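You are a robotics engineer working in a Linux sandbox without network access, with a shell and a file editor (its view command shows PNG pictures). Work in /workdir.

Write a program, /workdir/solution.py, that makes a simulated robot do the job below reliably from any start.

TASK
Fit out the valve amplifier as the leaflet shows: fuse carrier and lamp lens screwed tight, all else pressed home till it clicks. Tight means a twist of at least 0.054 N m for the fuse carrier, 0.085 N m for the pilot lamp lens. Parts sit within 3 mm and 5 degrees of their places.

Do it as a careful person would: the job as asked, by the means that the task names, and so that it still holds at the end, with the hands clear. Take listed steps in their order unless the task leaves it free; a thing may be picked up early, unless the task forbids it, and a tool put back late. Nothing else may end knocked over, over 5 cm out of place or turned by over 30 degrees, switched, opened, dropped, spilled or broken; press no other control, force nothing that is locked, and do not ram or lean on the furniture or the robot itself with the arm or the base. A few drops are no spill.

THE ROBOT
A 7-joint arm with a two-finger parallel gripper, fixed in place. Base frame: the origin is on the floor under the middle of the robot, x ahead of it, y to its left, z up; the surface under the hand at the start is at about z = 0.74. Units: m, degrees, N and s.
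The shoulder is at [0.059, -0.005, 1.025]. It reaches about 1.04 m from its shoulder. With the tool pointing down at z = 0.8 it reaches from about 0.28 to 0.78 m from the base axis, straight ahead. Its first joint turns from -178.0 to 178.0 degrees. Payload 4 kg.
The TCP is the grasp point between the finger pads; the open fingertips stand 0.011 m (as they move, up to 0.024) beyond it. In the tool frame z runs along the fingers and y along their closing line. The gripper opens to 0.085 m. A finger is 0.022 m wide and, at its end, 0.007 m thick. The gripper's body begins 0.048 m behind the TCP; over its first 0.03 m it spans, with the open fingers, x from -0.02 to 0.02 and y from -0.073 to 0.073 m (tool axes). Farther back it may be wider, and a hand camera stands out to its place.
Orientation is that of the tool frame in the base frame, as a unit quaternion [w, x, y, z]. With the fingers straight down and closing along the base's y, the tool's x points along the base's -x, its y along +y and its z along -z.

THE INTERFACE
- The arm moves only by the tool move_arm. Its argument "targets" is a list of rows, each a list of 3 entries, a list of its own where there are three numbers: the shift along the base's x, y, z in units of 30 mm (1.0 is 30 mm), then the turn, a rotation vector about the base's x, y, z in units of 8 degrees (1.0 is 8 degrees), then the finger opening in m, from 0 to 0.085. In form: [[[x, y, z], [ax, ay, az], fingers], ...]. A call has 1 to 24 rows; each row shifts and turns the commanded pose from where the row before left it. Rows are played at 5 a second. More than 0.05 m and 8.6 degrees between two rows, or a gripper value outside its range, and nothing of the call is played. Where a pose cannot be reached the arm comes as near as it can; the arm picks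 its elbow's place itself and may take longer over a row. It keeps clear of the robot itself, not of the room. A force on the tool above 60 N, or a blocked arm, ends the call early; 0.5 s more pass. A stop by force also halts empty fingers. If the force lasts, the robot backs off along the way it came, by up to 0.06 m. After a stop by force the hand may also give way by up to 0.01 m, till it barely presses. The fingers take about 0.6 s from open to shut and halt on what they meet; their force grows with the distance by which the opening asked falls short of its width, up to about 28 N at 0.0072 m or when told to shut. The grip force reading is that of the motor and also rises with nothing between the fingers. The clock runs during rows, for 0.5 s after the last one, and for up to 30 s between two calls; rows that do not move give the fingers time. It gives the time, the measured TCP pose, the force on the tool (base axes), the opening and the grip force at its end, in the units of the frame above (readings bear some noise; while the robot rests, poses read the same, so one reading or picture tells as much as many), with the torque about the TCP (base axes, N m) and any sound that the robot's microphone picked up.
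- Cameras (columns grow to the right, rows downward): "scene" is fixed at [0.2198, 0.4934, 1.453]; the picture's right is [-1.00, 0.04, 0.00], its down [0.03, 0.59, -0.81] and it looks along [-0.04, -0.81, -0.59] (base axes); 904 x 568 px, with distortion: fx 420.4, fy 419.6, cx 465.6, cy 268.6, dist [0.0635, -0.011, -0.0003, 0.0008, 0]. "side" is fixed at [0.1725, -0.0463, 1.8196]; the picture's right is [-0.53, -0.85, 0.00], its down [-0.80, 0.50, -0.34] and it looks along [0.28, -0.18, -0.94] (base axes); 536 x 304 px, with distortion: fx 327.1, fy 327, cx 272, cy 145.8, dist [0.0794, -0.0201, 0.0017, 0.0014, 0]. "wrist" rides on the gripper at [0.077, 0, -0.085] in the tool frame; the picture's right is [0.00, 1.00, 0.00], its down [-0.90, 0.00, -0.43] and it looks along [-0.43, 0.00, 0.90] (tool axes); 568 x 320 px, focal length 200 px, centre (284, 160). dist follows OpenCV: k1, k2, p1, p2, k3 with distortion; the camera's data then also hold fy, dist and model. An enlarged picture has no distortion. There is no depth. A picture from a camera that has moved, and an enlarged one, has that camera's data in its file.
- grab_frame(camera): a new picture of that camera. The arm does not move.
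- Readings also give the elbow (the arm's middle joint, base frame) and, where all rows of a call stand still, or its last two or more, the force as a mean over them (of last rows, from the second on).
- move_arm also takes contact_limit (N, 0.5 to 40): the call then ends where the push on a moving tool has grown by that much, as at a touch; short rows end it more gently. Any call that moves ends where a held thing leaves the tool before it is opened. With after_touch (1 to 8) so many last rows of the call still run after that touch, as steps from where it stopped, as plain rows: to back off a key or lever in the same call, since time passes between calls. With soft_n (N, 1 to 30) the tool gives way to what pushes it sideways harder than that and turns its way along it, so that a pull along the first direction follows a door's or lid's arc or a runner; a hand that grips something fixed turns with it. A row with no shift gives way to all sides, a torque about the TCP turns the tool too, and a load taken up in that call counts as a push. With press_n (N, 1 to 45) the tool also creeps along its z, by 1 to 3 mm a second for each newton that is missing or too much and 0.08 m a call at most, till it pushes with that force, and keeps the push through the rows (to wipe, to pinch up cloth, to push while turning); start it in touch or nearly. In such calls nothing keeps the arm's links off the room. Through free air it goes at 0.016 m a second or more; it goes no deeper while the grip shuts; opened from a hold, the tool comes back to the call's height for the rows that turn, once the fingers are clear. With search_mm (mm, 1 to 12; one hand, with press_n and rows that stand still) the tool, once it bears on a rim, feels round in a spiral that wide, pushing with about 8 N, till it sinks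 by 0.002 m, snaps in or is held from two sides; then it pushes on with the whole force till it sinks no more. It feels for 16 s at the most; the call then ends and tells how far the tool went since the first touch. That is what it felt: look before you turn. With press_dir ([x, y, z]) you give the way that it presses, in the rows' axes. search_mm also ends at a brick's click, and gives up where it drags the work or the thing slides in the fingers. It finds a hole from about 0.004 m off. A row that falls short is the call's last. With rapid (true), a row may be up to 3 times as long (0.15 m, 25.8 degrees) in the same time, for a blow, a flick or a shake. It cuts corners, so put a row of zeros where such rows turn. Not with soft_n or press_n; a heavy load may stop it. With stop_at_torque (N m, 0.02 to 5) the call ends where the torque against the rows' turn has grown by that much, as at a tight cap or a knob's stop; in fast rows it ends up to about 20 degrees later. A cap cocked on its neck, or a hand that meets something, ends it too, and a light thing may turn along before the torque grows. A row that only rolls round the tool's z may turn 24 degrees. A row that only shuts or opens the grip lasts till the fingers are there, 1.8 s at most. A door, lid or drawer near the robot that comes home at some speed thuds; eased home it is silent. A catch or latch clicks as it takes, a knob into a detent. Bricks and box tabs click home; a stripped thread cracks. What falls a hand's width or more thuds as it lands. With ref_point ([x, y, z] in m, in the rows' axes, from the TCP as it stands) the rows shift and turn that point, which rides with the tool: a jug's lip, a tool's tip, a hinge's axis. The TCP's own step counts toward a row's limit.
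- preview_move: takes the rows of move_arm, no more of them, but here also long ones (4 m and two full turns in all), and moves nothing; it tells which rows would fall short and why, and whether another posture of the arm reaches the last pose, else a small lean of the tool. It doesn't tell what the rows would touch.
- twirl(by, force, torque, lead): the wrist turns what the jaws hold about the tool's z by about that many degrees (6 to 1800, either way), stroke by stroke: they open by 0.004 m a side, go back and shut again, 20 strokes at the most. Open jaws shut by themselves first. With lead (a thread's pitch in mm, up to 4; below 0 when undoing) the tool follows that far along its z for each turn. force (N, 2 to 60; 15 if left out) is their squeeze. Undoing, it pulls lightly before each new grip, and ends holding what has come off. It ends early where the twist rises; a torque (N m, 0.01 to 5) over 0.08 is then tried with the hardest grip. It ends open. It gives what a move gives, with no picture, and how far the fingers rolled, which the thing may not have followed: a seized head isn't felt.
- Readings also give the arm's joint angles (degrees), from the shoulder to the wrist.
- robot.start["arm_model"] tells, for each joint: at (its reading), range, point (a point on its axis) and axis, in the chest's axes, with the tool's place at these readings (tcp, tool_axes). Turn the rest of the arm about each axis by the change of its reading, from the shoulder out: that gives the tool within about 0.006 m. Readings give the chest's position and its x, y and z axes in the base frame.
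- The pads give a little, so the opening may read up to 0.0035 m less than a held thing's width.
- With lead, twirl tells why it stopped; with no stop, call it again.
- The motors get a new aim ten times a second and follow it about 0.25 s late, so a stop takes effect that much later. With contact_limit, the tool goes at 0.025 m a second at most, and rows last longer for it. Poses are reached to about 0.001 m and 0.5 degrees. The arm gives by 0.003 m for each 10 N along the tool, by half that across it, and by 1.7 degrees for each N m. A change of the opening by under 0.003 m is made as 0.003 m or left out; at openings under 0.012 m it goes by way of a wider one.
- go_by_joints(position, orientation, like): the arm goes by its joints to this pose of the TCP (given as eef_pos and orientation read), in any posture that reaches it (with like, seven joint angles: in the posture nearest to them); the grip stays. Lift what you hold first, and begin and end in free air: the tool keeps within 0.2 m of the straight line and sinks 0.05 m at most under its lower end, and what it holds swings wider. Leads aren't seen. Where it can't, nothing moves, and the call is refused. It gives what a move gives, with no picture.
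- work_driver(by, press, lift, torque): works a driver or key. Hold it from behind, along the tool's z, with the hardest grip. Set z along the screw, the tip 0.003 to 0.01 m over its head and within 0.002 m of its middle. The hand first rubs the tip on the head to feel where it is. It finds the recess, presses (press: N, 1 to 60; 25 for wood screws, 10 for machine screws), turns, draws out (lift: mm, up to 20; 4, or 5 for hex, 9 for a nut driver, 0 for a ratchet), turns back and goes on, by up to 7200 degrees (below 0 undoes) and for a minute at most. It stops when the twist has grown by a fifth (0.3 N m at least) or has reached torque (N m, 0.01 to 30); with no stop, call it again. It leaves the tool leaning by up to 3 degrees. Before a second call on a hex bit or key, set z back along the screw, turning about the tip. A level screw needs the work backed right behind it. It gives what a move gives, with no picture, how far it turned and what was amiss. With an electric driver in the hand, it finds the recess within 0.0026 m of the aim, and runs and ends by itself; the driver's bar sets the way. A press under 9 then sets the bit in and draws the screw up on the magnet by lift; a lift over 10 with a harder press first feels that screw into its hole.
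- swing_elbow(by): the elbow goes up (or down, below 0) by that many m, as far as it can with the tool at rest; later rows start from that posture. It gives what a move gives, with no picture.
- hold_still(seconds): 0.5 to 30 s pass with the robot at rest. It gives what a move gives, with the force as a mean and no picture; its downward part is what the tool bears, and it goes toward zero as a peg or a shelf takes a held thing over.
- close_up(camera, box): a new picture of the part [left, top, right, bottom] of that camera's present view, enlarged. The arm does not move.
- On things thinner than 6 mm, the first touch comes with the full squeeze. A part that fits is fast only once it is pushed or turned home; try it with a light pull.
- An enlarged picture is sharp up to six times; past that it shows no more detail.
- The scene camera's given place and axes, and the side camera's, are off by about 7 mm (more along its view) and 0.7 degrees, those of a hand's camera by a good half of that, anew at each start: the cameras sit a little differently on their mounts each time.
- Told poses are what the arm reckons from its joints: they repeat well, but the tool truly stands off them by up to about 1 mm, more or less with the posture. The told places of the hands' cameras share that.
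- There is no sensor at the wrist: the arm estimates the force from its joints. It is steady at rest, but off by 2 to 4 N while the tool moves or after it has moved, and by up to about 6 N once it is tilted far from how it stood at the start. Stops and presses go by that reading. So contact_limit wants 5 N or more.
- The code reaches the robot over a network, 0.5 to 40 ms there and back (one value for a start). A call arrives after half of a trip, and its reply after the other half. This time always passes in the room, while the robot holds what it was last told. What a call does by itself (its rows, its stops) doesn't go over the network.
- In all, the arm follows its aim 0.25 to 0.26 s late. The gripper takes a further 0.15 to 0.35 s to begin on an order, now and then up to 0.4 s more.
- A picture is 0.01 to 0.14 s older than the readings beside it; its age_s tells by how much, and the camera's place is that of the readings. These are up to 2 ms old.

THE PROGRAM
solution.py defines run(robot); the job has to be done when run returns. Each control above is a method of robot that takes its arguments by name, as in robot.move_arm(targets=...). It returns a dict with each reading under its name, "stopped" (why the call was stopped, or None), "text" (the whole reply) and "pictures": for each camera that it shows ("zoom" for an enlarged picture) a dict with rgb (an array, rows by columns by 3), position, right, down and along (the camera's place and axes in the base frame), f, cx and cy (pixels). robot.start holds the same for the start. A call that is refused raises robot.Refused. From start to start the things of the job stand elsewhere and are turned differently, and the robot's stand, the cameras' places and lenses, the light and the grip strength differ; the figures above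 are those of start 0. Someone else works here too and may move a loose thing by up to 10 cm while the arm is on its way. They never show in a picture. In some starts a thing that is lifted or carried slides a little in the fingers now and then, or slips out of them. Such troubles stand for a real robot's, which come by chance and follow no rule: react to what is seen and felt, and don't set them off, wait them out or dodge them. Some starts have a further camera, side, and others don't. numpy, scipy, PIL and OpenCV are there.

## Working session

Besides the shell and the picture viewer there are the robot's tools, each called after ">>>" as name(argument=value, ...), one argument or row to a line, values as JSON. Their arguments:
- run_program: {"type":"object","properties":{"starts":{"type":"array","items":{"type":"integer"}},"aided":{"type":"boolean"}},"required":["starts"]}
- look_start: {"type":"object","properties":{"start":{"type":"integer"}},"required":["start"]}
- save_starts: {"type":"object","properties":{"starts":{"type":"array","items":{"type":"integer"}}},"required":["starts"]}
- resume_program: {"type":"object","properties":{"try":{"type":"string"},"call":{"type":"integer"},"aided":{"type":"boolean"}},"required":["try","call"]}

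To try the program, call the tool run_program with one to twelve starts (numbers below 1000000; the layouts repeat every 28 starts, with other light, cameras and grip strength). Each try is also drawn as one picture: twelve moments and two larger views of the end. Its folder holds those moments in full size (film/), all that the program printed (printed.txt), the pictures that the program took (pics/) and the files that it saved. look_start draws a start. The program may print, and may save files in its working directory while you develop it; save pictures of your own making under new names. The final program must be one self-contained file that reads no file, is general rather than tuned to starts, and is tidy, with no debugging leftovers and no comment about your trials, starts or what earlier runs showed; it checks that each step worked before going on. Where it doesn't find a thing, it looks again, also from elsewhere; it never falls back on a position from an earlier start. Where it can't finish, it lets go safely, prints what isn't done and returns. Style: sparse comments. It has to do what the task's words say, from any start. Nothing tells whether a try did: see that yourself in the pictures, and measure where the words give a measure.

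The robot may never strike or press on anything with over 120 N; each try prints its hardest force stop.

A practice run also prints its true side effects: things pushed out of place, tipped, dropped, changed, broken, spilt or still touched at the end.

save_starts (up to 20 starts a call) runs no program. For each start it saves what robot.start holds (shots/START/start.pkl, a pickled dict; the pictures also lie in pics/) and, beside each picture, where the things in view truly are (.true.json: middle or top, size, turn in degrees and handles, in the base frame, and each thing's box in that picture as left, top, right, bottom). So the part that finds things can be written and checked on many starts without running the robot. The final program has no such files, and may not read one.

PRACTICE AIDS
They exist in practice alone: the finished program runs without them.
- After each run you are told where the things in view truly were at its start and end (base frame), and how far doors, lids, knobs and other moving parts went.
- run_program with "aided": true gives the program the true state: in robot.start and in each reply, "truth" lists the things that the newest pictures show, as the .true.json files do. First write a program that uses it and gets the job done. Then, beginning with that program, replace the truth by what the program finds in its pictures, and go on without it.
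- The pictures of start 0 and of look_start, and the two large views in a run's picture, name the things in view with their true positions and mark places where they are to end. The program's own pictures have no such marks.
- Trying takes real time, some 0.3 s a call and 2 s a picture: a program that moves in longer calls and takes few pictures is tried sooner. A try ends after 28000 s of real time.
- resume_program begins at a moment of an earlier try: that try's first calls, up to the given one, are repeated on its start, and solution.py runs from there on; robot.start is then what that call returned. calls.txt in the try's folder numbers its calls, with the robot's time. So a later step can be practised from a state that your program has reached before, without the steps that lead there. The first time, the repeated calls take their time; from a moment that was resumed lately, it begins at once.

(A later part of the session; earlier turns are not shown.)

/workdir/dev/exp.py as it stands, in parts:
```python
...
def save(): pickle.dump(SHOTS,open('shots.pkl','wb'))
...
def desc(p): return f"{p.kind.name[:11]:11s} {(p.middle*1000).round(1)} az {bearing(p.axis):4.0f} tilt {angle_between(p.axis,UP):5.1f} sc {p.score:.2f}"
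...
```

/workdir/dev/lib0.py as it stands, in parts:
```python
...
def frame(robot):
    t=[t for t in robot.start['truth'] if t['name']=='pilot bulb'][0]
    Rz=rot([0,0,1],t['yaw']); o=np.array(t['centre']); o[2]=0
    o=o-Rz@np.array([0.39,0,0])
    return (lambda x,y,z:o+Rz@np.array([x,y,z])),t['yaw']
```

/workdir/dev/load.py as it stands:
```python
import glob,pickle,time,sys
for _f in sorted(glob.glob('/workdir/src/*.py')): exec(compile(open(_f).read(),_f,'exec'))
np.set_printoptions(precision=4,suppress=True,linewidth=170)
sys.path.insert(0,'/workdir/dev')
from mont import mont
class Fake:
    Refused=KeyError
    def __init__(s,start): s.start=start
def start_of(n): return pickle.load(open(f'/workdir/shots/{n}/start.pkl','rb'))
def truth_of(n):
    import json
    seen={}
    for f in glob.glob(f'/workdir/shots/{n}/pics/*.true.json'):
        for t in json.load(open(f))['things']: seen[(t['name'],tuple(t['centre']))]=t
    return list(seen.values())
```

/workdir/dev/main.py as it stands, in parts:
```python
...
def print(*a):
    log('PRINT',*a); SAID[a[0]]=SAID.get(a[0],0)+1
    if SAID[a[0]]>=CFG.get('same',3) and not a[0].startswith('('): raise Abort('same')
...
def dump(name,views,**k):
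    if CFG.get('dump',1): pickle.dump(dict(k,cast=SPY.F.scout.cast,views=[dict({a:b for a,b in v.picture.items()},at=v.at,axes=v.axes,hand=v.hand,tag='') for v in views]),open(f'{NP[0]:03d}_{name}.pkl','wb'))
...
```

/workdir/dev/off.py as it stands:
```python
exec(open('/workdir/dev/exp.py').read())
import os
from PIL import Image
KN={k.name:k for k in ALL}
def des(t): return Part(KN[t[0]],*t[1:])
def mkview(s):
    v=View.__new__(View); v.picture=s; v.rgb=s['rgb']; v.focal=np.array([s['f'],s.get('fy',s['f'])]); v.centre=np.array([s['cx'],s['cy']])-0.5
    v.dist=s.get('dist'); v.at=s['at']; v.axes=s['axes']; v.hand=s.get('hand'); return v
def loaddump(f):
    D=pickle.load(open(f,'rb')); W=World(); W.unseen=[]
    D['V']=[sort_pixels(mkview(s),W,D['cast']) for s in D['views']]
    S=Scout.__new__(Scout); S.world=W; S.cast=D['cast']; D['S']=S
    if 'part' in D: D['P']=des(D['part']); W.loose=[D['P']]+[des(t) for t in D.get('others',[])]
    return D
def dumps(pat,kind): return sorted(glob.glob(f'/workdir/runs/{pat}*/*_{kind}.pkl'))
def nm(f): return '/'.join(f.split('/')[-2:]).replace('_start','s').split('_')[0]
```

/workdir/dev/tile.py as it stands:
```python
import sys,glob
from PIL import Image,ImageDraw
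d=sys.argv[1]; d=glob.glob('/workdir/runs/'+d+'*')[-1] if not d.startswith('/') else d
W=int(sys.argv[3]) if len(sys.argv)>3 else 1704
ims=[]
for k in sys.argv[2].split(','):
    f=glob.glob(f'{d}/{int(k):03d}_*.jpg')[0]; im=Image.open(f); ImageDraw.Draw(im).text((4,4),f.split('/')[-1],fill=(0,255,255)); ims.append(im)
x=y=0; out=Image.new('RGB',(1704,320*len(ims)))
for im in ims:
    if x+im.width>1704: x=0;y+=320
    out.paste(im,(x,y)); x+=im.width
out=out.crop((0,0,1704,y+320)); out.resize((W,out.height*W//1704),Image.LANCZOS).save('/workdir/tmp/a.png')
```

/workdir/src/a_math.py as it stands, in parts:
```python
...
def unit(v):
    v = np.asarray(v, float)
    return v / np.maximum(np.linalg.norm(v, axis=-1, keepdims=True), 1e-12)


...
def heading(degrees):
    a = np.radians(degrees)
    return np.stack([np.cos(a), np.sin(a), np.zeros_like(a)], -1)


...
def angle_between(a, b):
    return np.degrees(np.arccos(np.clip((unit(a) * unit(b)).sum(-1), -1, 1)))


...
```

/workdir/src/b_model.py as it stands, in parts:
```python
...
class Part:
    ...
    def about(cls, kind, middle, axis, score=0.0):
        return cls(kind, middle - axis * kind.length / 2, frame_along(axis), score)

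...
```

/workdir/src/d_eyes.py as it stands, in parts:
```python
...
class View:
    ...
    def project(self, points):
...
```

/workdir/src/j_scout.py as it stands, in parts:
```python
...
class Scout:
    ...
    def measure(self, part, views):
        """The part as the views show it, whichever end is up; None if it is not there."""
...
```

View /workdir/tmp/a.png

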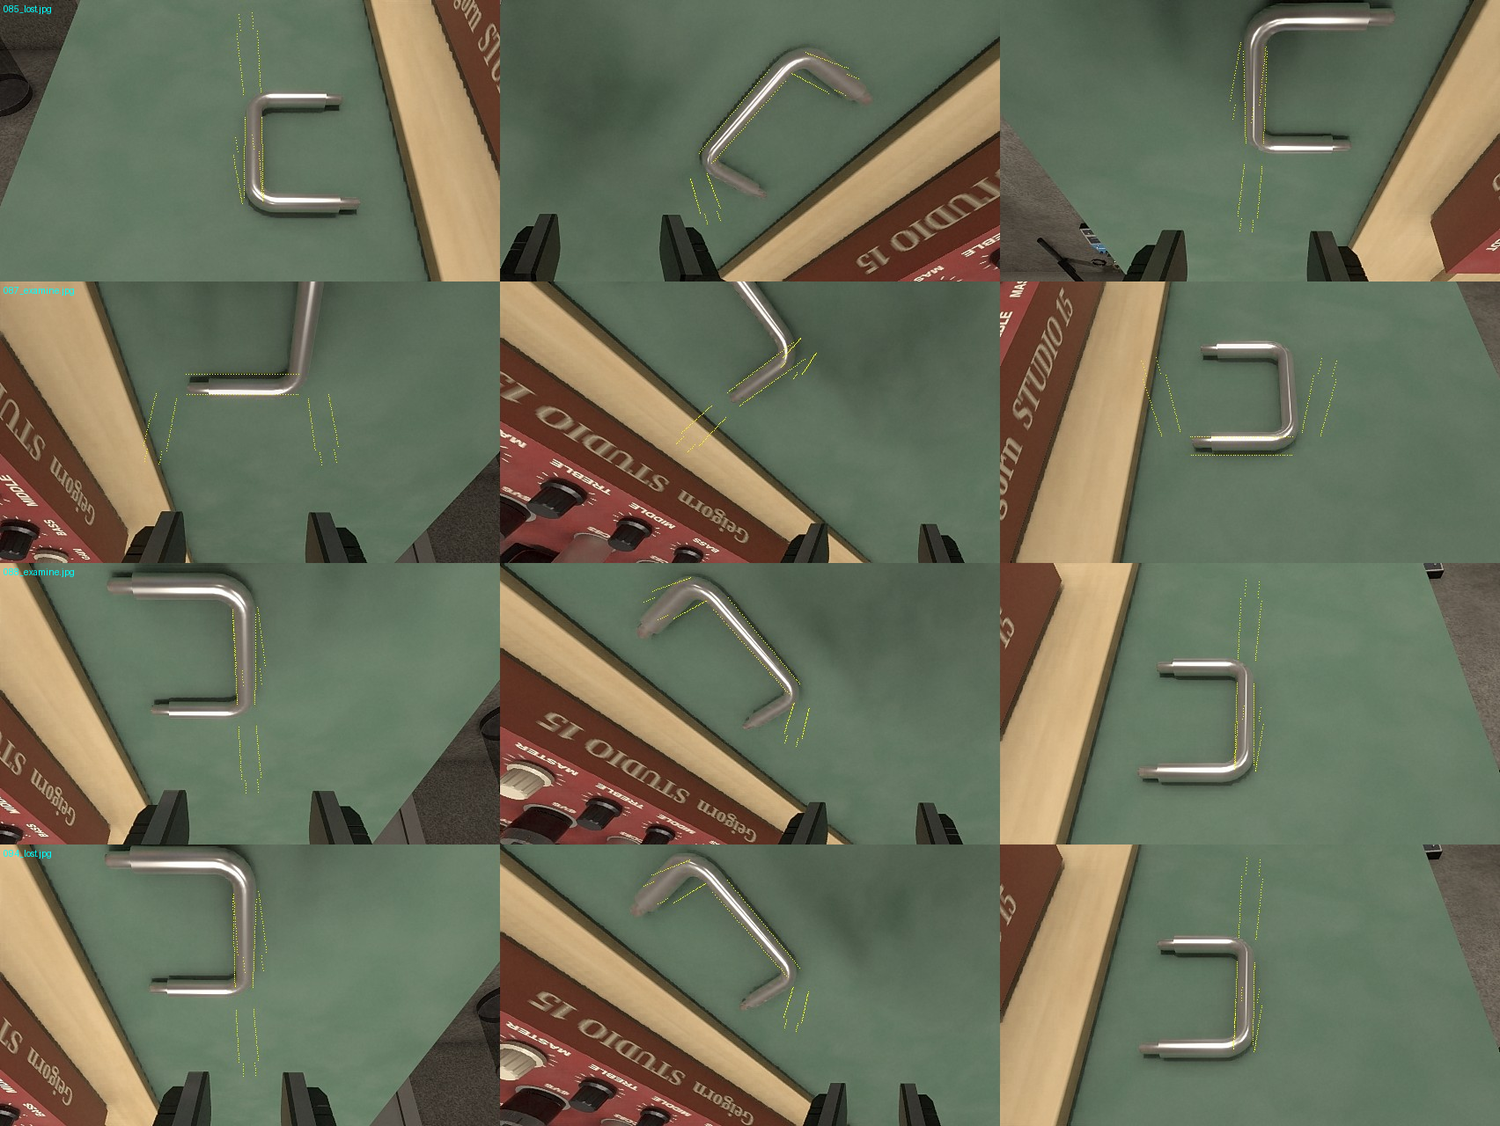

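```bash
cd /workdir; cat > dev/t23.py <<'E'
exec(open('/workdir/dev/off.py').read())
import re
# all examine dumps of a kind with the measured pose
kind=KN[sys.argv[1]]; out=[]
for f in dumps('01[2-7]','examine'):
    D=pickle.load(open(f,'rb'))
    if D['part'][0]!=kind.name: continue
    D=loaddump(f); p=D['S'].measure(D['P'],D['V'])
    if p is None: print(nm(f),'none'); continue
    out.append((f,(p.kind.name,p.foot,p.frame,p.score),D.get('truth')))
    print(nm(f),desc(p),D.get('truth') and D['truth']['tilt'],flush=True)
pickle.dump(out,open(f'/workdir/tmp/ends_{kind.name.split()[-1]}.pkl','wb'))
E
time python3 dev/t23.py "valve shield" | cut -c1-100 | awk '{print}' | tail -70; cat dev/exp.py | head -80
```

```text
015s10/062 valve shiel [-257.7 -132.1  783.6] az -130 tilt   0.0 sc 0.38 0
015s10/066 valve shiel [-383.8 -229.   753.4] az  -20 tilt  89.6 sc 0.41 90
015s10/070 valve shiel [-243.  -194.1  753.6] az  141 tilt  89.8 sc 0.39 90
016s6/053 valve shiel [-323.9 -131.7  783.5] az  -20 tilt   0.0 sc 0.37 0
016s6/055 valve shiel [-323.9 -131.7  783.5] az   42 tilt   0.0 sc 0.40 0
016s6/059 valve shiel [-348.9 -207.4  752.6] az  150 tilt  90.0 sc 0.38 90
016s6/063 valve shiel [-296.1 -196.1  753.4] az  122 tilt  89.9 sc 0.41 90
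017s0/049 valve shiel [-323.8 -189.9  753. ] az  -93 tilt  90.0 sc 0.37 90
017s0/053 valve shiel [-278.1 -212.2  752.6] az -119 tilt  89.8 sc 0.34 90
017s0/057 valve shiel [-445.4 -110.8  762.2] az   -6 tilt  70.4 sc 0.42 109
017s0/060 valve shiel [-199.4 -230.8  769.1] az   35 tilt 180.0 sc 0.38 180
017s0/062 valve shiel [-199.9 -230.7  752.7] az  -90 tilt  89.8 sc 0.39 90
017s11/050 valve shiel [-427.5 -245.6  753.8] az  -44 tilt  89.5 sc 0.32 90
017s11/053 valve shiel [ -98.2 -228.5  769.2] az   35 tilt   0.0 sc 0.36 0
017s11/057 valve shiel [-231.9 -124.4  766.6] az -177 tilt  89.7 sc 0.30 90
017s11/061 valve shiel [-249.7 -202.6  752.7] az  126 tilt  89.1 sc 0.33 90
017s12/051 valve shiel [-257.3 -132.   784.6] az   49 tilt   0.0 sc 0.27 0
017s12/055 valve shiel [-215.5 -206.8  753.3] az -144 tilt  89.7 sc 0.33 90
017s12/059 valve shiel [-338.8 -235.6  753.4] az -166 tilt  89.5 sc 0.30 90
017s13/053 valve shiel [-364.2 -230.   753.1] az  -94 tilt  89.7 sc 0.40 90
017s13/057 valve shiel [-338.  -175.4  752.9] az -166 tilt  90.0 sc 0.44 90
017s13/061 valve shiel [-438.  -180.9  753.9] az  -65 tilt  89.4 sc 0.43 90
017s3/048 valve shiel [-232.7 -218.6  753.4] az    6 tilt  89.7 sc 0.38 90
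017s3/052 valve shiel [-311.9 -212.6  752.5] az  -43 tilt  90.6 sc 0.39 90
017s3/055 valve shiel [ 201.5 -229.3  769.2] az -140 tilt 180.0 sc 0.46 180
017s3/057 valve shiel [ 358.2 -229.8  753. ] az  -90 tilt  90.0 sc 0.42 90
017s3/061 valve shiel [-371.  -216.6  752.9] az   98 tilt  89.9 sc 0.38 90
017s5/052 valve shiel [-254.1 -214.3  752.8] az  124 tilt  90.1 sc 0.28 90
017s5/056 valve shiel [-328.  -221.9  752.6] az  -18 tilt  89.7 sc 0.41 90
017s5/060 valve shiel [-405.9 -268.2  752.8] az  -19 tilt  89.8 sc 0.27 90
017s5/063 valve shiel [-298.1 -258.9  769.2] az  -62 tilt 180.0 sc 0.31 None
017s5/066 valve shiel [ 400.3 -203.3  753.2] az  -91 tilt  89.9 sc 0.44 90
017s6/059 valve shiel [-324.  -131.4  783.4] az  -63 tilt   0.0 sc 0.38 0
017s6/063 valve shiel [-349.2 -207.3  753. ] az  150 tilt  89.7 sc 0.43 90
017s6/067 valve shiel [-295.9 -196.3  753.2] az  122 tilt  90.1 sc 0.32 90
017s7/048 valve shiel [-257.8 -131.9  783.4] az  129 tilt   0.0 sc 0.43 0
017s7/052 valve shiel [-236.2 -193.4  752.5] az -131 tilt  90.1 sc 0.38 90
017s7/054 none
017s7/056 valve shiel [-357.9 -230.7  753.4] az  -59 tilt  89.6 sc 0.43 90
017s7/060 valve shiel [-194.3 -212.9  752.8] az  -63 tilt  89.7 sc 0.36 90
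017s8/051 valve shiel [-381.6 -195.2  753. ] az   82 tilt  90.0 sc 0.30 90
017s8/055 valve shiel [-283.8 -193.7  753.3] az -123 tilt  90.0 sc 0.36 90
017s8/057 valve shiel [-100.1 -224.   770. ] az   83 tilt   0.0 sc 0.34 0
017s8/061 valve shiel [-239.7 -219.3  753.6] az   43 tilt  90.2 sc 0.34 90
017s8/064 valve shiel [-198.7 -229.6  769.9] az   25 tilt 180.0 sc 0.35 None
017s8/066 valve shiel [-198.1 -229.7  753.7] az  -90 tilt  89.8 sc 0.36 90
exec(open('/workdir/dev/load.py').read())
SHOTS=[]
def brief(arm,tag=''):
    r=arm.reading
    skip=('time','eef_pos','orientation','force','ft_torque','width','grasp_force','joint angles','elbow','joints allow','chest','mean force')
    extra=[l for l in r['text'].split('\n') if not l.startswith(skip)]
    print(tag,r['time'],(arm.p*1000).round(1),'F',arm.force.round(1),'T',r['ft_torque'],'w',r['width'],r['grasp_force'],'J',np.round(r['joint angles']).astype(int),extra or '')
def keep(v,tag=''):
    v.tag=tag; SHOTS.append(dict(v.picture,tag=tag,at=v.at,axes=v.axes,hand=getattr(v,'hand',None))); return v
def save(): pickle.dump(SHOTS,open('shots.pkl','wb'))
def fixed_zoom(arm,point,zoom=6,cam='scene'):
    pic=arm.robot.start['pictures'][cam] if 'pictures' in arm.robot.start and cam in arm.robot.start['pictures'] else START['pictures'][cam]
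    v=View(pic,arm); size=np.array(v.rgb.shape[1::-1]); half=size/2/zoom
    m=np.clip(v.project(point),half,size-half)
    v=View(arm.robot.close_up(camera=cam,box=np.r_[m-half,m+half].tolist())['pictures']['zoom'],arm); v.hand=arm.p,arm.r,arm.width
    return v
def things(arm,truth,name):
    return [dict(t,c=(np.array(t['centre'])-arm.origin)@arm.axes) for t in truth if name in t['name']]
def loadviews(path):
    out=[]
    for s in pickle.load(open(path,'rb')):
        v=View.__new__(View); v.picture=s; v.rgb=s['rgb']; v.focal=np.array([s['f'],s.get('fy',s['f'])]); v.centre=np.array([s['cx'],s['cy']])-0.5
        v.dist=s.get('dist'); v.at=s['at']; v.axes=s['axes']; v.tag=s['tag']; v.hand=s.get('hand'); v.on_hand=True; out.append(v)
    return out
class DevRobot:
    """Fills in what a resumed start lacks."""
    def __init__(s,robot,n):
        s.robot=robot; st=start_of(n); s.start=dict(st); s.start.update({k:v for k,v in robot.start.items() if k!='pictures'}); s.first=st
    def __getattr__(s,k): return getattr(s.robot,k)
def setup(robot,n=0,cal=None):
    st=start_of(n); arm=Arm(Fake(st)); w=World(); M=Mover(arm,w); eyes=Eyes(M); arm.robot=DevRobot(robot,n); arm.robot.start['chest position']=st['chest position']; arm.reading=robot.start
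    o,yaw,eyes.mount=pickle.load(open(cal or f'/workdir/dev/cal{n}.pkl','rb')); arm.set_bench(o,yaw); arm.opening=min(arm.width,0.085)
    return arm,eyes,w,M
class X:
    def __init__(s,robot,n=0):
        s.arm,s.eyes,s.W,s.M=setup(robot,n)
    def T(s,p,r,tag=''):
        p=np.array(p); s.M.travel(p,r); brief(s.arm,tag)
    def show(s,tag,zoom=4,spin=0,off=0.025):
        arm=s.arm; v=View(arm.robot.first['pictures']['scene'],arm)
        p=v.at+v.axes[:,2]*0.40; z=v.axes[:,1]; x=turn(z,spin)@v.axes[:,2]; r=np.array([x,np.cross(z,x),z]).T
        s.T(p,r,'show'); arm.call('hold_still',seconds=0.5); keep(fixed_zoom(arm,p+off*z,zoom),tag)
    def tr(s,name,near=None):
        T={}
        for cam in ('wrist','scene'):
            for t in things(s.arm,s.arm.robot.grab_frame(camera=cam).get('truth',[]),name): T[tuple(t['centre'])]=t
        for t in T.values():
            if near is None or np.linalg.norm(t['c'][:2]-near[:2])<0.05: print('   TRUTH',t['name'],(t['c']*1000).round(1),'tilt',t['tilt'],'yaw',t['yaw'],t['foot_top_z'],{k:v for k,v in t.items() if k not in('name','c','tilt','yaw','foot_top_z','centre','size','box')})
    def pick(s,xy,tipz,w,az,tag,open_=0.022,lift=0.04):
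        arm=s.arm; r=hand_axes(az,0); arm.opening=min(w+open_,0.085); z=tipz+tip_reach(w)
        s.T([*xy,z+0.06],r,'above '+tag); arm.call('hold_still',seconds=0.5)
        keep(s.eyes.wrist(np.array([*xy,tipz]),0.07),tag)
        arm.line(np.array([*xy,z]),step=0.02); brief(arm,'down')
        arm.fingers(0.0); brief(arm,'shut')
        arm.shift(lift*UP,step=0.015); brief(arm,'up'); keep(s.eyes.wrist(arm.p-0.02*UP,0.08),'held')
    def press(s,n,rows=10,**k):
        s.arm.play([s.arm.row()]*rows,press_n=n,press_dir=[0,0,-1],**k); brief(s.arm,f'press{n}{k}')
ALL=[HANDLE,HANDLE,BULB,FUSE,LENS]+[CREAM_KNOB]*2+[BLACK_KNOB]*3+[SMALL]*3+[SHIELD]*3+[RECTIFIER]+[POWER]*2
TN={HANDLE:'handle',BULB:'bulb',FUSE:'fuse',LENS:'lens',CREAM_KNOB:'knob',BLACK_KNOB:'knob',SMALL:'small',SHIELD:'shield',RECTIFIER:'rect',POWER:'power'}
def desc(p): return f"{p.kind.name[:11]:11s} {(p.middle*1000).round(1)} az {bearing(p.axis):4.0f} tilt {angle_between(p.axis,UP):5.1f} sc {p.score:.2f}"
def overlay(v,parts,col=(255,255,0)):
    im=(255*(v.rgb/255.)**0.75).astype(np.uint8)
    for p in parts:
        if not v.inside(v.project(p.middle),-80): continue
        for q in v.project(np.vstack([visible_edges(x,v,0.0016)[0] for x in p.pieces()])):
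            if v.inside(q): im[int(round(q[1])),int(round(q[0]))]=col
    return im
def which(robot):
    pos=robot.start['pictures']['scene']['position']
    for n in range(14):
        if np.allclose(start_of(n)['pictures']['scene']['position'],pos,atol=1e-5): return n
real	2m2.558s
user	3m59.193s
sys	0m0.579s
```

```bash
cd /workdir; cat > dev/t24.py <<'E'
exec(open('/workdir/dev/off.py').read())
from PIL import ImageDraw
WRONG={'017s0/057','017s3/052','017s5/060','017s8/061'}
R=pickle.load(open('/workdir/tmp/ends_shield.pkl','rb')); tiles=[]; data=[]
for f,t,tr in R:
    D=pickle.load(open(f,'rb')); V=[mkview(s) for s in D['views']]; p=des(t)
    if nm(f) in WRONG: p=Part.about(SHIELD,p.middle,-p.axis)
    data.append((f,(p.kind.name,p.foot,p.frame,p.score)))
    row=[]
    for sign,end in((1,p.at(0.06)),(-1,p.foot)):
        v=max(V,key=lambda v:sign*unit(v.at-end)@p.axis); fc=sign*unit(v.at-end)@p.axis
        a=unit(np.cross(p.axis*sign,v.at-end)); b=np.cross(a,p.axis*sign); 
        g=np.linspace(-17,17,80)*MM; G=end+g[None,:,None]*a+g[:,None,None]*-b*-1
        uv=v.project(G).astype(np.float32); im=cv2.remap(v.rgb,uv[...,0],uv[...,1],cv2.INTER_CUBIC)
        im=(255*(im/255.)**0.7).astype(np.uint8)
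        row.append(im if fc>0.1 else im*0)
    im=Image.fromarray(np.hstack(row)); ImageDraw.Draw(im).text((0,0),nm(f)[2:],fill=(255,255,0)); tiles.append(np.array(im))
pickle.dump(data,open('/workdir/tmp/shield_true.pkl','wb'))
while len(tiles)%9: tiles.append(tiles[0]*0)
Image.fromarray(np.vstack([np.hstack([np.pad(t,((0,4),(0,8),(0,0))) for t in tiles[i:i+9]]) for i in range(0,len(tiles),9)])).save('/workdir/tmp/a.png')
E
python3 dev/t24.py
```

```text
(no output)
```

View /workdir/tmp/a.png

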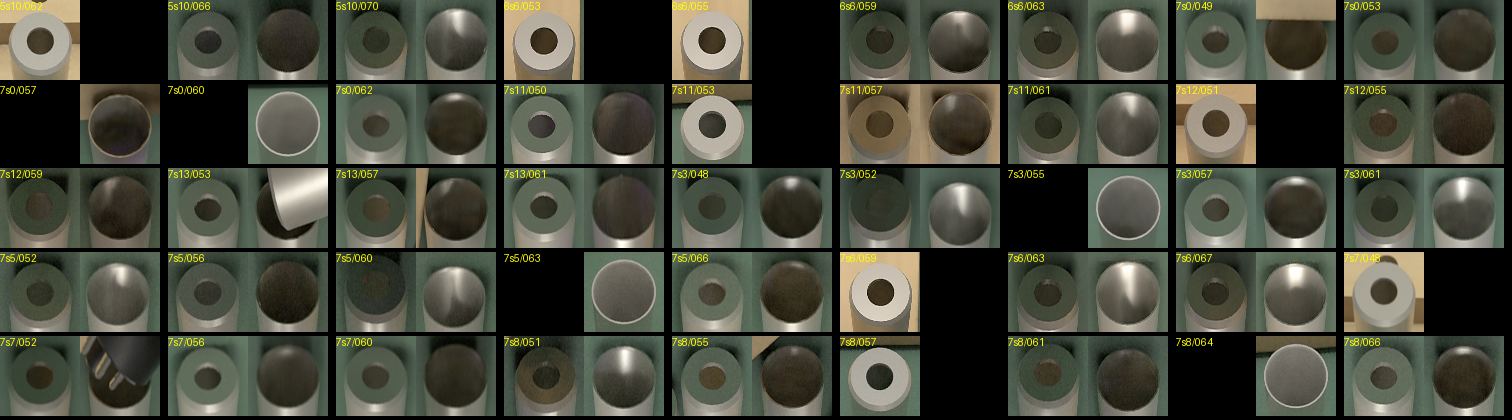

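```bash
cd /workdir; cat > dev/t25.py <<'E'
exec(open('/workdir/dev/off.py').read())
R=pickle.load(open('/workdir/tmp/shield_true.pkl','rb'))
for f,t in R:
    D=pickle.load(open(f,'rb')); V=[mkview(s) for s in D['views']]; p=des(t); s=nm(f)+f' t{angle_between(p.axis,UP):3.0f}'
    ring=heading(np.arange(0,360,10))@p.frame.T
    for sign,end in((1,p.at(0.06)),(-1,p.foot)):
        v=max(V,key=lambda v:sign*unit(v.at-end)@p.axis); fc=sign*unit(v.at-end)@p.axis
        if fc<0.2: s+=' |'+' '*33; continue
        L=np.log(cv2.GaussianBlur(v.rgb.astype(np.float32),(0,0),1.5)+3)-D['cast']
        pts=end+np.array([2,4,7,9,10.5])[:,None,None]*MM*ring
        u,w=cv2.split(v.project(pts).astype(np.float32)); c=cv2.remap(L,u,w,cv2.INTER_LINEAR)
        an=c[2:].reshape(-1,3); green=np.median(an[:,1]-an[:,0]); 
        d=np.median(c[2]-c[1],0); tr=np.median(np.abs(c[3]-c[2]).mean(-1))+np.median(np.abs(c[1]-c[0]).mean(-1))
        s+=f' | g{green:5.2f} l{d.mean():5.2f} c{np.linalg.norm(d-d.mean()):5.2f} tr{tr:5.2f} v{an.mean(1).std():5.2f}'
    print(s)
E
python3 dev/t25.py
```

```text
015s10/062 t  0 | g-0.00 l 1.60 c 0.37 tr 0.11 v 0.02 |                                 
015s10/066 t 90 | g 0.13 l 0.77 c 0.08 tr 0.06 v 0.06 | g-0.06 l 0.01 c 0.03 tr 0.13 v 0.24
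015s10/070 t 90 | g 0.18 l 0.53 c 0.10 tr 0.05 v 0.06 | g-0.00 l-0.10 c 0.01 tr 0.22 v 0.61
016s6/053 t  0 | g-0.03 l 1.77 c 0.53 tr 0.05 v 0.03 |                                 
016s6/055 t  0 | g-0.03 l 1.84 c 0.50 tr 0.08 v 0.03 |                                 
016s6/059 t 90 | g 0.18 l 0.59 c 0.20 tr 0.07 v 0.10 | g-0.04 l-0.13 c 0.03 tr 0.26 v 0.67
016s6/063 t 90 | g 0.09 l 0.59 c 0.05 tr 0.06 v 0.11 | g-0.03 l-0.05 c 0.01 tr 0.13 v 0.60
017s0/049 t 90 | g 0.17 l 0.73 c 0.31 tr 0.07 v 0.03 | g-0.22 l-0.07 c 0.05 tr 0.19 v 0.46
017s0/053 t 90 | g 0.21 l 0.44 c 0.30 tr 0.08 v 0.05 | g-0.10 l 0.03 c 0.02 tr 0.10 v 0.22
017s0/057 t110 |                                  | g-0.11 l 0.25 c 0.06 tr 0.29 v 0.47
017s0/060 t180 |                                  | g-0.05 l 0.02 c 0.01 tr 0.07 v 0.15
017s0/062 t 90 | g 0.12 l 0.48 c 0.18 tr 0.07 v 0.03 | g-0.10 l 0.02 c 0.03 tr 0.15 v 0.35
017s11/050 t 89 | g 0.13 l 0.54 c 0.13 tr 0.10 v 0.04 | g-0.12 l 0.10 c 0.03 tr 0.10 v 0.25
017s11/053 t  0 | g-0.03 l 1.64 c 0.08 tr 0.07 v 0.01 |                                 
017s11/057 t 90 | g-0.22 l 0.71 c 0.13 tr 0.06 v 0.09 | g-0.17 l 0.01 c 0.04 tr 0.19 v 0.50
017s11/061 t 89 | g 0.12 l 0.58 c 0.07 tr 0.08 v 0.11 | g-0.03 l-0.07 c 0.01 tr 0.13 v 0.48
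017s12/051 t  0 | g-0.03 l 1.40 c 0.45 tr 0.05 v 0.02 |                                 
017s12/055 t 90 | g 0.22 l 0.30 c 0.31 tr 0.08 v 0.05 | g-0.16 l 0.00 c 0.02 tr 0.13 v 0.26
017s12/059 t 89 | g 0.25 l 0.07 c 0.19 tr 0.07 v 0.08 | g-0.09 l 0.04 c 0.01 tr 0.21 v 0.48
017s13/053 t 90 | g 0.20 l 0.85 c 0.20 tr 0.10 v 0.02 | g 0.01 l-0.12 c 0.01 tr 0.26 v 1.20
017s13/057 t 90 | g 0.26 l 0.06 c 0.30 tr 0.07 v 0.03 | g-0.05 l-0.01 c 0.07 tr 0.17 v 0.45
017s13/061 t 89 | g 0.19 l 0.95 c 0.17 tr 0.04 v 0.06 | g-0.07 l 0.03 c 0.05 tr 0.10 v 0.16
017s3/048 t 90 | g 0.21 l 0.45 c 0.17 tr 0.04 v 0.03 | g-0.05 l 0.00 c 0.01 tr 0.17 v 0.52
017s3/052 t 89 | g 0.16 l 0.01 c 0.05 tr 0.05 v 0.19 | g-0.02 l-0.21 c 0.02 tr 0.27 v 0.46
017s3/055 t180 |                                  | g-0.02 l 0.01 c 0.01 tr 0.08 v 0.23
017s3/057 t 90 | g 0.17 l 0.60 c 0.19 tr 0.12 v 0.03 | g-0.09 l-0.00 c 0.01 tr 0.12 v 0.37
017s3/061 t 90 | g 0.16 l 0.59 c 0.09 tr 0.05 v 0.11 | g-0.00 l 0.01 c 0.01 tr 0.14 v 0.58
017s5/052 t 90 | g 0.16 l 0.53 c 0.07 tr 0.07 v 0.07 | g-0.01 l-0.04 c 0.01 tr 0.14 v 0.46
017s5/056 t 90 | g 0.12 l 0.55 c 0.10 tr 0.06 v 0.03 | g-0.07 l 0.03 c 0.07 tr 0.18 v 0.35
017s5/060 t 90 | g 0.14 l-0.02 c 0.06 tr 0.11 v 0.24 | g-0.02 l-0.23 c 0.02 tr 0.26 v 0.51
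017s5/063 t180 |                                  | g-0.03 l 0.02 c 0.00 tr 0.08 v 0.18
017s5/066 t 90 | g 0.15 l 0.52 c 0.19 tr 0.09 v 0.02 | g-0.13 l 0.01 c 0.03 tr 0.15 v 0.29
017s6/059 t  0 | g-0.02 l 1.99 c 0.51 tr 0.06 v 0.04 |                                 
017s6/063 t 90 | g 0.19 l 0.51 c 0.18 tr 0.08 v 0.10 | g-0.02 l-0.29 c 0.03 tr 0.35 v 0.53
017s6/067 t 90 | g 0.08 l 0.59 c 0.04 tr 0.06 v 0.09 | g-0.01 l-0.06 c 0.00 tr 0.13 v 0.60
017s7/048 t  0 | g-0.04 l 1.44 c 0.28 tr 0.03 v 0.01 |                                 
017s7/052 t 90 | g 0.23 l 0.68 c 0.47 tr 0.07 v 0.05 | g-0.06 l-0.08 c 0.03 tr 0.39 v 0.56
017s7/056 t 90 | g 0.15 l 0.70 c 0.14 tr 0.17 v 0.03 | g-0.06 l 0.03 c 0.01 tr 0.12 v 0.33
017s7/060 t 90 | g 0.16 l 0.55 c 0.18 tr 0.06 v 0.04 | g-0.06 l 0.08 c 0.02 tr 0.12 v 0.21
017s8/051 t 90 | g-0.10 l 0.58 c 0.13 tr 0.16 v 0.19 | g-0.02 l-0.11 c 0.01 tr 0.25 v 0.66
017s8/055 t 90 | g 0.16 l 0.45 c 0.43 tr 0.08 v 0.02 | g-0.13 l 0.05 c 0.07 tr 0.13 v 0.31
017s8/057 t  0 | g-0.04 l 1.97 c 0.16 tr 0.09 v 0.02 |                                 
017s8/061 t 90 | g 0.22 l 0.28 c 0.30 tr 0.09 v 0.07 | g-0.08 l 0.04 c 0.03 tr 0.15 v 0.31
017s8/064 t180 |                                  | g-0.05 l 0.01 c 0.00 tr 0.08 v 0.16
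017s8/066 t 90 | g 0.13 l 0.52 c 0.17 tr 0.12 v 0.02 | g-0.14 l-0.03 c 0.02 tr 0.19 v 0.46
```

```bash
cd /workdir; grep -v "^    c\|^       " runs/017_start4/log.txt | sed -n '/seat 10/,$p' | cut -c1-170 | head -40; python3 dev/tile.py 017_start4 51,54 1500; cp tmp/a.png tmp/b.png; python3 dev/tile.py 017_start6 45,55 1500; python3 -c "
from PIL import Image; import numpy as np
Image.fromarray(np.vstack([np.array(Image.open('/workdir/tmp/'+f)) for f in('b.png','a.png')])).save('/workdir/tmp/a.png')"
```

```text
== seat 10 small valve ECC83 3 call 384 sim 779 real 782
  examine #48 small valve [-390.7  -65.6  789.7] az  -50 tilt   0.0 sc 0.32 err [-0.3 -1.8 -0.8] tilt 0.0/0 moved [ 0.5 -0.8  0.7] 2
  take tilt  15 cam+ w 21 open 37 h 24 lean  15 cost 0.5 at [-387.7  -68.6  810. ]
  confirm #49 region 0.34 off [-0.8 -0.8 -0.7] edge 0.27 off [0.9 0.8 0. ] err [-0.3 -1.8 -0.8] tilt 0.0/0
  hover [-13.1 -15.5 853.3] lean 15 az 105
  held #50 edge 0.18 foot shift [ 0.3 -1.2 -0.2] turn 0.6 | before err [ 0.3 -0.8 -0.9] tilt 0.3/1 | after err [ 0.5 -1.6 -1.1] tilt 0.8/1
PRINT small valve, ECC83 3: it does not find its way in
  put_down
  put at small valve [ 249.2 -230.   761. ] az   90 tilt  55.3 sc 0.32
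  examine #51 small valve [ 250.  -225.4  748.1] az  -91 tilt  88.9 sc 0.16 err [ 0.4  3.3 -3.5] tilt 88.9/90 moved [  0.8   4.6 -13. ] 144
  take tilt  75 cam+ w 21 open 37 h 31 lean  14 cost 5.7 at [ 249.7 -234.9  768.3]
  confirm #52 region 0.50 off [-1.6 -0.9  2.9] edge 0.15 off [-1.2 -1.8  0. ] err [ 0.4  3.3 -3.5] tilt 88.9/90
  hover [-19.2 -31.6 842.4] lean 75 az 75
  held #53 edge 0.15 foot shift [-0.6 -2.2 -2.3] turn 2.8 | before err [ 0.3  2.2 -3.1] tilt 0.3/179 | after err [ 0.1  1.4 -5.4] tilt 2.5/179
  examine #54 small valve [-13.5 -12.8 835.7] az  -91 tilt   4.1 sc 0.15 err [-0.  -0.5 -0.9] tilt 4.1/176 moved [ 0.7 -3.4  2.1] 1
PRINT (press_on)
  hover [-13.2 -13.5 884.2] lean 4 az 120
PRINT small valve, ECC83 3: it does not click home
  examine #55 small valve [-12.9 -13.  837.9] az  -77 tilt   5.1 sc 0.17 err [ 0.5 -0.7  1.3] tilt 5.1/175 moved [ 0.6 -0.2  2.2] 2
  take tilt   0 cam- w 21 open 37 h 26 lean   5 cost 0.1 at [-12.5 -15.  860.6]
  confirm #56 region 0.26 off [-0.2  1.7 -3. ] edge 0.17 off [ 0.1 -1.   0. ] err [ 0.5 -0.7  1.3] tilt 5.1/175
  hover [-13.8 -12.6 855.8] lean 0 az 105
  held #57 edge 0.17 foot shift [ 0.8 -3.1  2.4] turn 5.6 | before err [ 0.2 -0.4  0.9] tilt 0.1/178 | after err [ 0.4 -0.9  3.2] tilt 5.5/178
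  examine #58 small valve [-12.5 -12.2 838.3] az  -28 tilt   0.0 sc 0.10 err [ 0.2 -0.7  1.7] tilt 0.0/177 moved [ 1.8 -0.7  4.2] 2
PRINT (press_on)
  hover [-12.8 -13.2 884.2] lean 4 az 135
PRINT small valve, ECC83 3: it does not click home
  survey
  survey #59 found 9/9
  examine #60 small valve [-12.2 -11.6 838.2] az    7 tilt   5.0 sc 0.18 err [-0.1 -0.7  1.6] tilt 5.0/175 moved [ 0.3  0.6 -0.1] 5
PRINT (press_on)
  hover [-12.8 -13.2 884.2] lean 4 az 135
PRINT small valve, ECC83 3: it does not click home
  examine #61 small valve [-12.1 -12.4 838.4] az   12 tilt   5.5 sc 0.17 err [-0.  -1.5  1.8] tilt 5.5/175 moved [ 0.1 -0.8  0.2] 1
PRINT (press_on)
  hover [-12.8 -13.2 884.2] lean 4 az 135
PRINT small valve, ECC83 3: it does not click home
Traceback (most recent call last):
  File "/workdir/src/l_main.py", line 109, in attend
    self.fit(seat, parts, afresh=attempt % 3 == 2)
```

View /workdir/tmp/a.png

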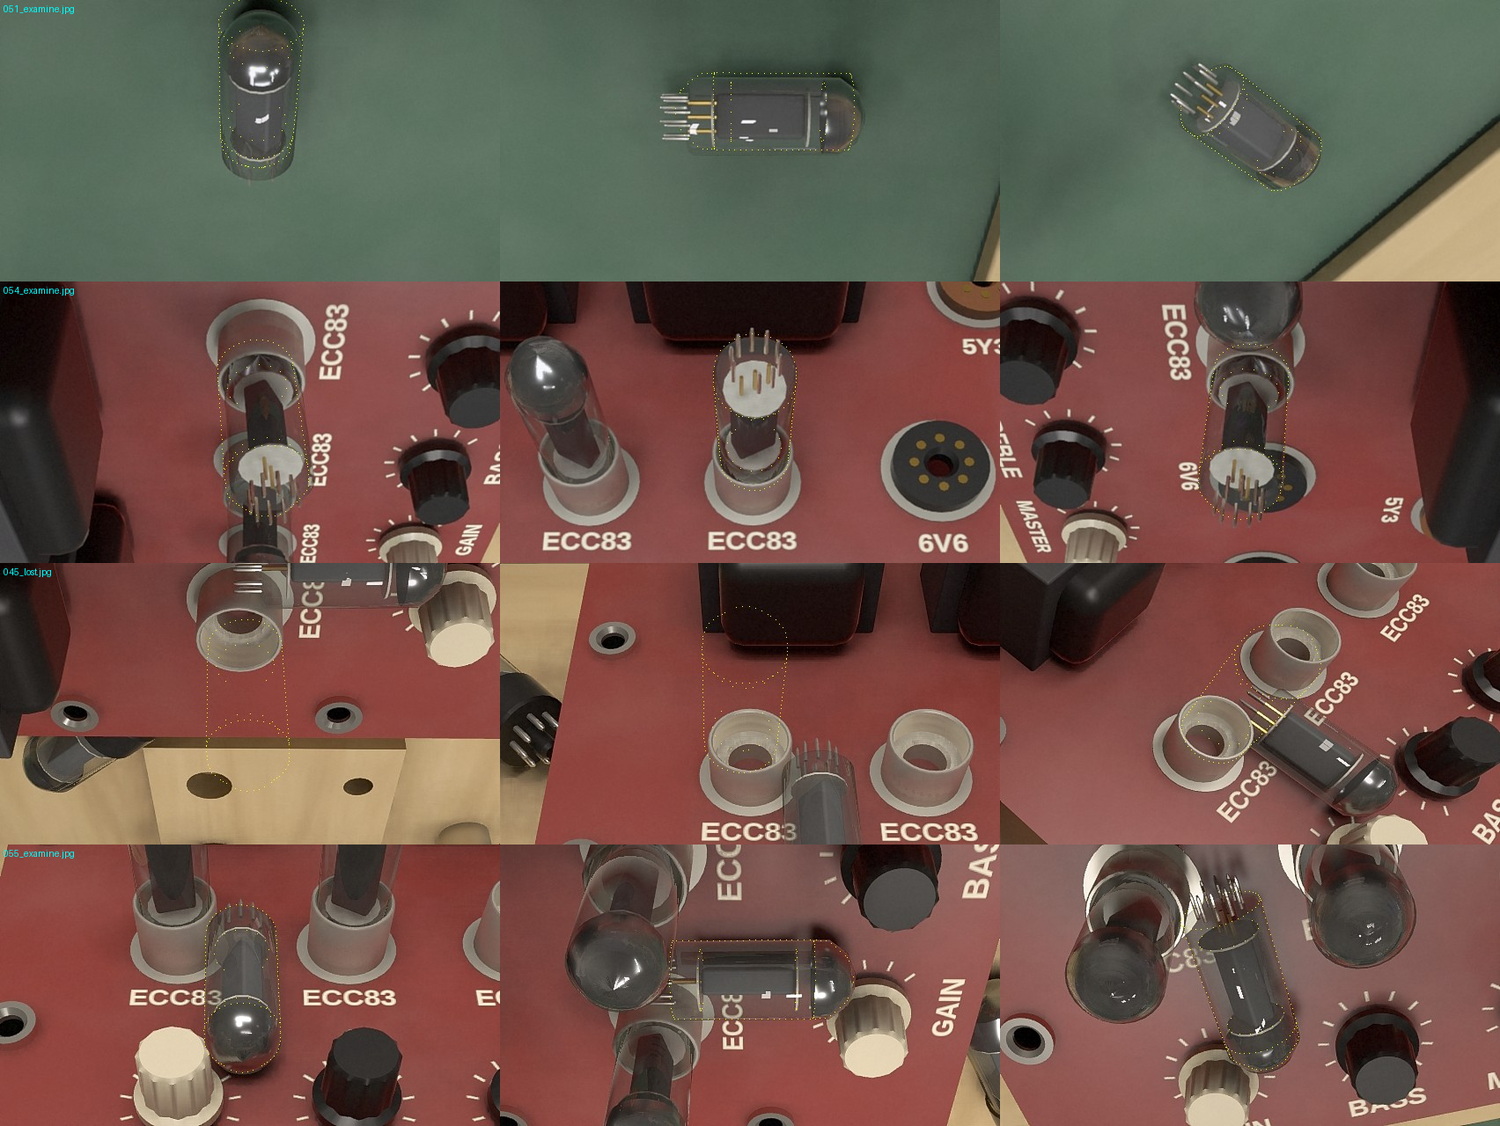

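```bash
cd /workdir; dev/L 017_start6 "held #44" "examine #45" 200 | cut -c1-200 | sed 's/J \[[^]]*\]//'; echo; dev/L 017_start4 "held #50" "put_down" 260 | sed 's/J \[[^]]*\]//' | head -30
```

```text
  held #44 edge 0.20 foot shift [ 0.3 -1.1 -4.7] turn 3.3 | before err [ 0.5 -1.   0.5] tilt 0.3/1 | after err [ 1.2 -3.6 -4.2] tilt 3.0/1
c325 t711 7 {'contact_limit': 6} p [-118.2  -12.6  864.4] F [ 0.4 -0.6  1.8] w 20.4  ["stopped in row 7: touch; 
c326 t712 2  p [-118.2  -12.4  864.4] F [ 0.8 -2.9  4.6] w 20.4  
c327 t713 2  p [-118.2  -12.3  863.9] F [ 0.8 -3.8  6.4] w 20.4  
c328 t714 2  p [-118.3  -12.7  863.4] F [ 0.9 -2.6  7.1] w 20.4  
c329 t715 2  p [-118.2  -12.8  863. ] F [ 0.3 -3.   9.9] w 20.4  
c330 t716 3  p [-118.5  -12.4  863.9] F [ 0.2 -2.3  2.2] w 20.4  
c331 t733 4 {'press_n': 10, 'search_mm': 6} p [-118.4  -16.3  861.8] F [ 0.9 -0.4  7.7] w 20.4  ['the tool went since the first touch: [-0.0023, 0.0026, -0.0017]']
c332 t734 5  p [-122.1  -20.4  871.2] F [ 6.7  3.7 -1.9] w 20.8  
c333 t736 4  p [-124.6  -19.9  880.2] F [-0.4 -0.1 -0.1] w 20.8  
c334 t737 7 {'contact_limit': 6} p [-125.   -19.1  873. ] F [-0.  -0.1  1.1] w 20.8  ["stopped in row 5: touch; 
c335 t738 2  p [-124.8  -19.4  873. ] F [0.4 0.4 3.7] w 20.8  
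c336 t739 2  p [-124.7  -18.2  873.2] F [ 0.2 -1.6  6.4] w 20.8  
c337 t740 2  p [-124.   -17.3  873.1] F [-0.5 -2.3  8.7] w 20.4  
c338 t741 2  p [-123.3  -16.8  873. ] F [-1.1 -2.5 10.8] w 20.4  
c339 t742 3  p [-123.   -17.3  873. ] F [ 0.8 -1.3  1.5] w 20.4  
c340 t746 4 {'press_n': 10, 'search_mm': 6} p [-120.3  -17.2  866. ] F [ 1.  -1.3  7.3] w 20.4  ['the tool went since the first touch: [-0.0021, -0.0021, -0.0069]', 'sto
c341 t747 2  p [-120.3  -16.1  866.1] F [-0.1 -0.6  4.5] w 20.4  
c342 t748 2  p [-120.2  -16.   866.1] F [-0.2 -1.3  6.9] w 20.4  
c343 t749 2  p [-119.9  -15.7  866.1] F [-0.4 -1.8  9. ] w 20.4  
c344 t750 2  p [-119.9  -15.8  866.1] F [-0.6 -1.1 10.5] w 20.4  
c345 t751 2  p [-119.8  -15.8  866.1] F [-0.5 -1.6 13.3] w 20.4  
c346 t752 2  p [-119.7  -16.   866.1] F [-0.5 -0.5 14.9] w 20.4  
c347 t753 2  p [-119.6  -15.9  866.1] F [-0.3 -1.  17.6] w 20.4  
c348 t754 2  p [-119.6  -15.3  865.7] F [-1.1 -0.8 19.3] w 20.4  
c349 t755 2  p [-119.3  -15.   865.6] F [ 0.1 -1.6 21.8] w 20.4  
c350 t756 2  p [-119.1  -15.   865.5] F [-0.4 -0.8 23.9] w 20.4  
c351 t757 2  p [-119.1  -15.   865.5] F [ 0.5 -1.6 25.2] w 20.4  
c352 t758 2  p [-119.   -15.   865.4] F [-0.8 -0.1 27. ] w 20.4  
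c353 t758 2  p [-118.9  -14.9  865.3] F [ 0.6 -1.3 29.9] w 20.4  
c354 t759 2  p [-118.9  -14.8  865.2] F [ 0.6 -1.1 31.8] w 20.4  
c355 t760 2  p [-118.7  -15.   865. ] F [ 1.  -0.4 33.6] w 20.4  
c356 t761 2  p [-119.   -14.7  864.5] F [ 1.1 -0.9 35.4] w 20.8  
c357 t762 2  p [-118.6  -14.7  863.7] F [-0.3  0.1 36.2] w 20.8  
c358 t764 6  p [-118.6  -14.1  863.8] F [ 0.3 -0.8  1.2] w 20.8  
c359 t765 1  p [-118.6  -14.1  863.8] F [ 0.4 -0.9  0.6] w 34.4  
c360 t766 2  p [-118.6  -14.1  863.8] F [ 0.4 -0.9  0.5] w 34.4  
c361 t768 6  p [-116.9  -14.4  903.8] F [ 0.8 -1.1 -0.5] w 34.4  
c362 t772 21  p [-79.6 -15.1 941. ] F [ 1.2 -0.1  0.4] w 34.4  
c364 t778 24  p [-119.3 -113.8  880.4] F [ 2.6 -0.1  0.3] w 34.4  
c365 t778 1  p [-119.5 -113.7  880.9] F [ 2.7 -0.1  0.2] w 34.4  
c367 t784 24  p [-237.2  -13.5  912.7] F [ 1.3 -1.3 -0.6] w 34.4  
c368 t786 5  p [-236.6  -12.8  882.4] F [ 1.5 -1.4  1.1] w 34.4  
  examine #45 LOST small valve [-119.5  -14.   841.3] az  -40 tilt   3.1 sc 0.33 err [-21.1  23.9  27.6] tilt 3.1/90

  held #50 edge 0.18 foot shift [ 0.3 -1.2 -0.2] turn 0.6 | before err [ 0.3 -0.8 -0.9] tilt 0.3/1 | after err [ 0.5 -1.6 -1.1] tilt 0.8/1
c400 t810 7 {'contact_limit': 6} p [-13.5 -15.3 860.4] F [-1.   2.   0.1] w 20.8  ["stopped in row 7: touch; 
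c401 t811 2  p [-13.5 -15.3 860.3] F [-0.9  0.8  2.4] w 20.8  
c402 t812 2  p [-13.5 -15.3 860. ] F [-0.8 -0.2  4.9] w 20.8  
c403 t813 2  p [-13.3 -15.5 859.3] F [-1.1 -1.3  7.3] w 20.8  
c404 t814 2  p [-13.3 -15.6 859. ] F [-1.4 -0.3  8.6] w 20.8  
c405 t815 3  p [-13.2 -15.7 859.8] F [-1.2  1.6  0.1] w 20.8  
c406 t823 4 {'press_n': 10, 'search_mm': 6} p [-12.3 -17.1 859.5] F [-0.3  0.3  5.5] w 20.8  ['the tool went since the first touch: [-0.0015, 0.0004, -0.0002]', 'stopped in row 4: it sank and bears again, or is held from two sides
c407 t825 5  p [-12.1 -17.3 877.8] F [ 0.1  0.3 -2.2] w 20.8  
PRINT small valve, ECC83 3: it does not find its way in
c408 t826 2  p [-12.1 -17.3 877.7] F [ 0.1  0.2 -2.1] w 20.8  
  put_down
```

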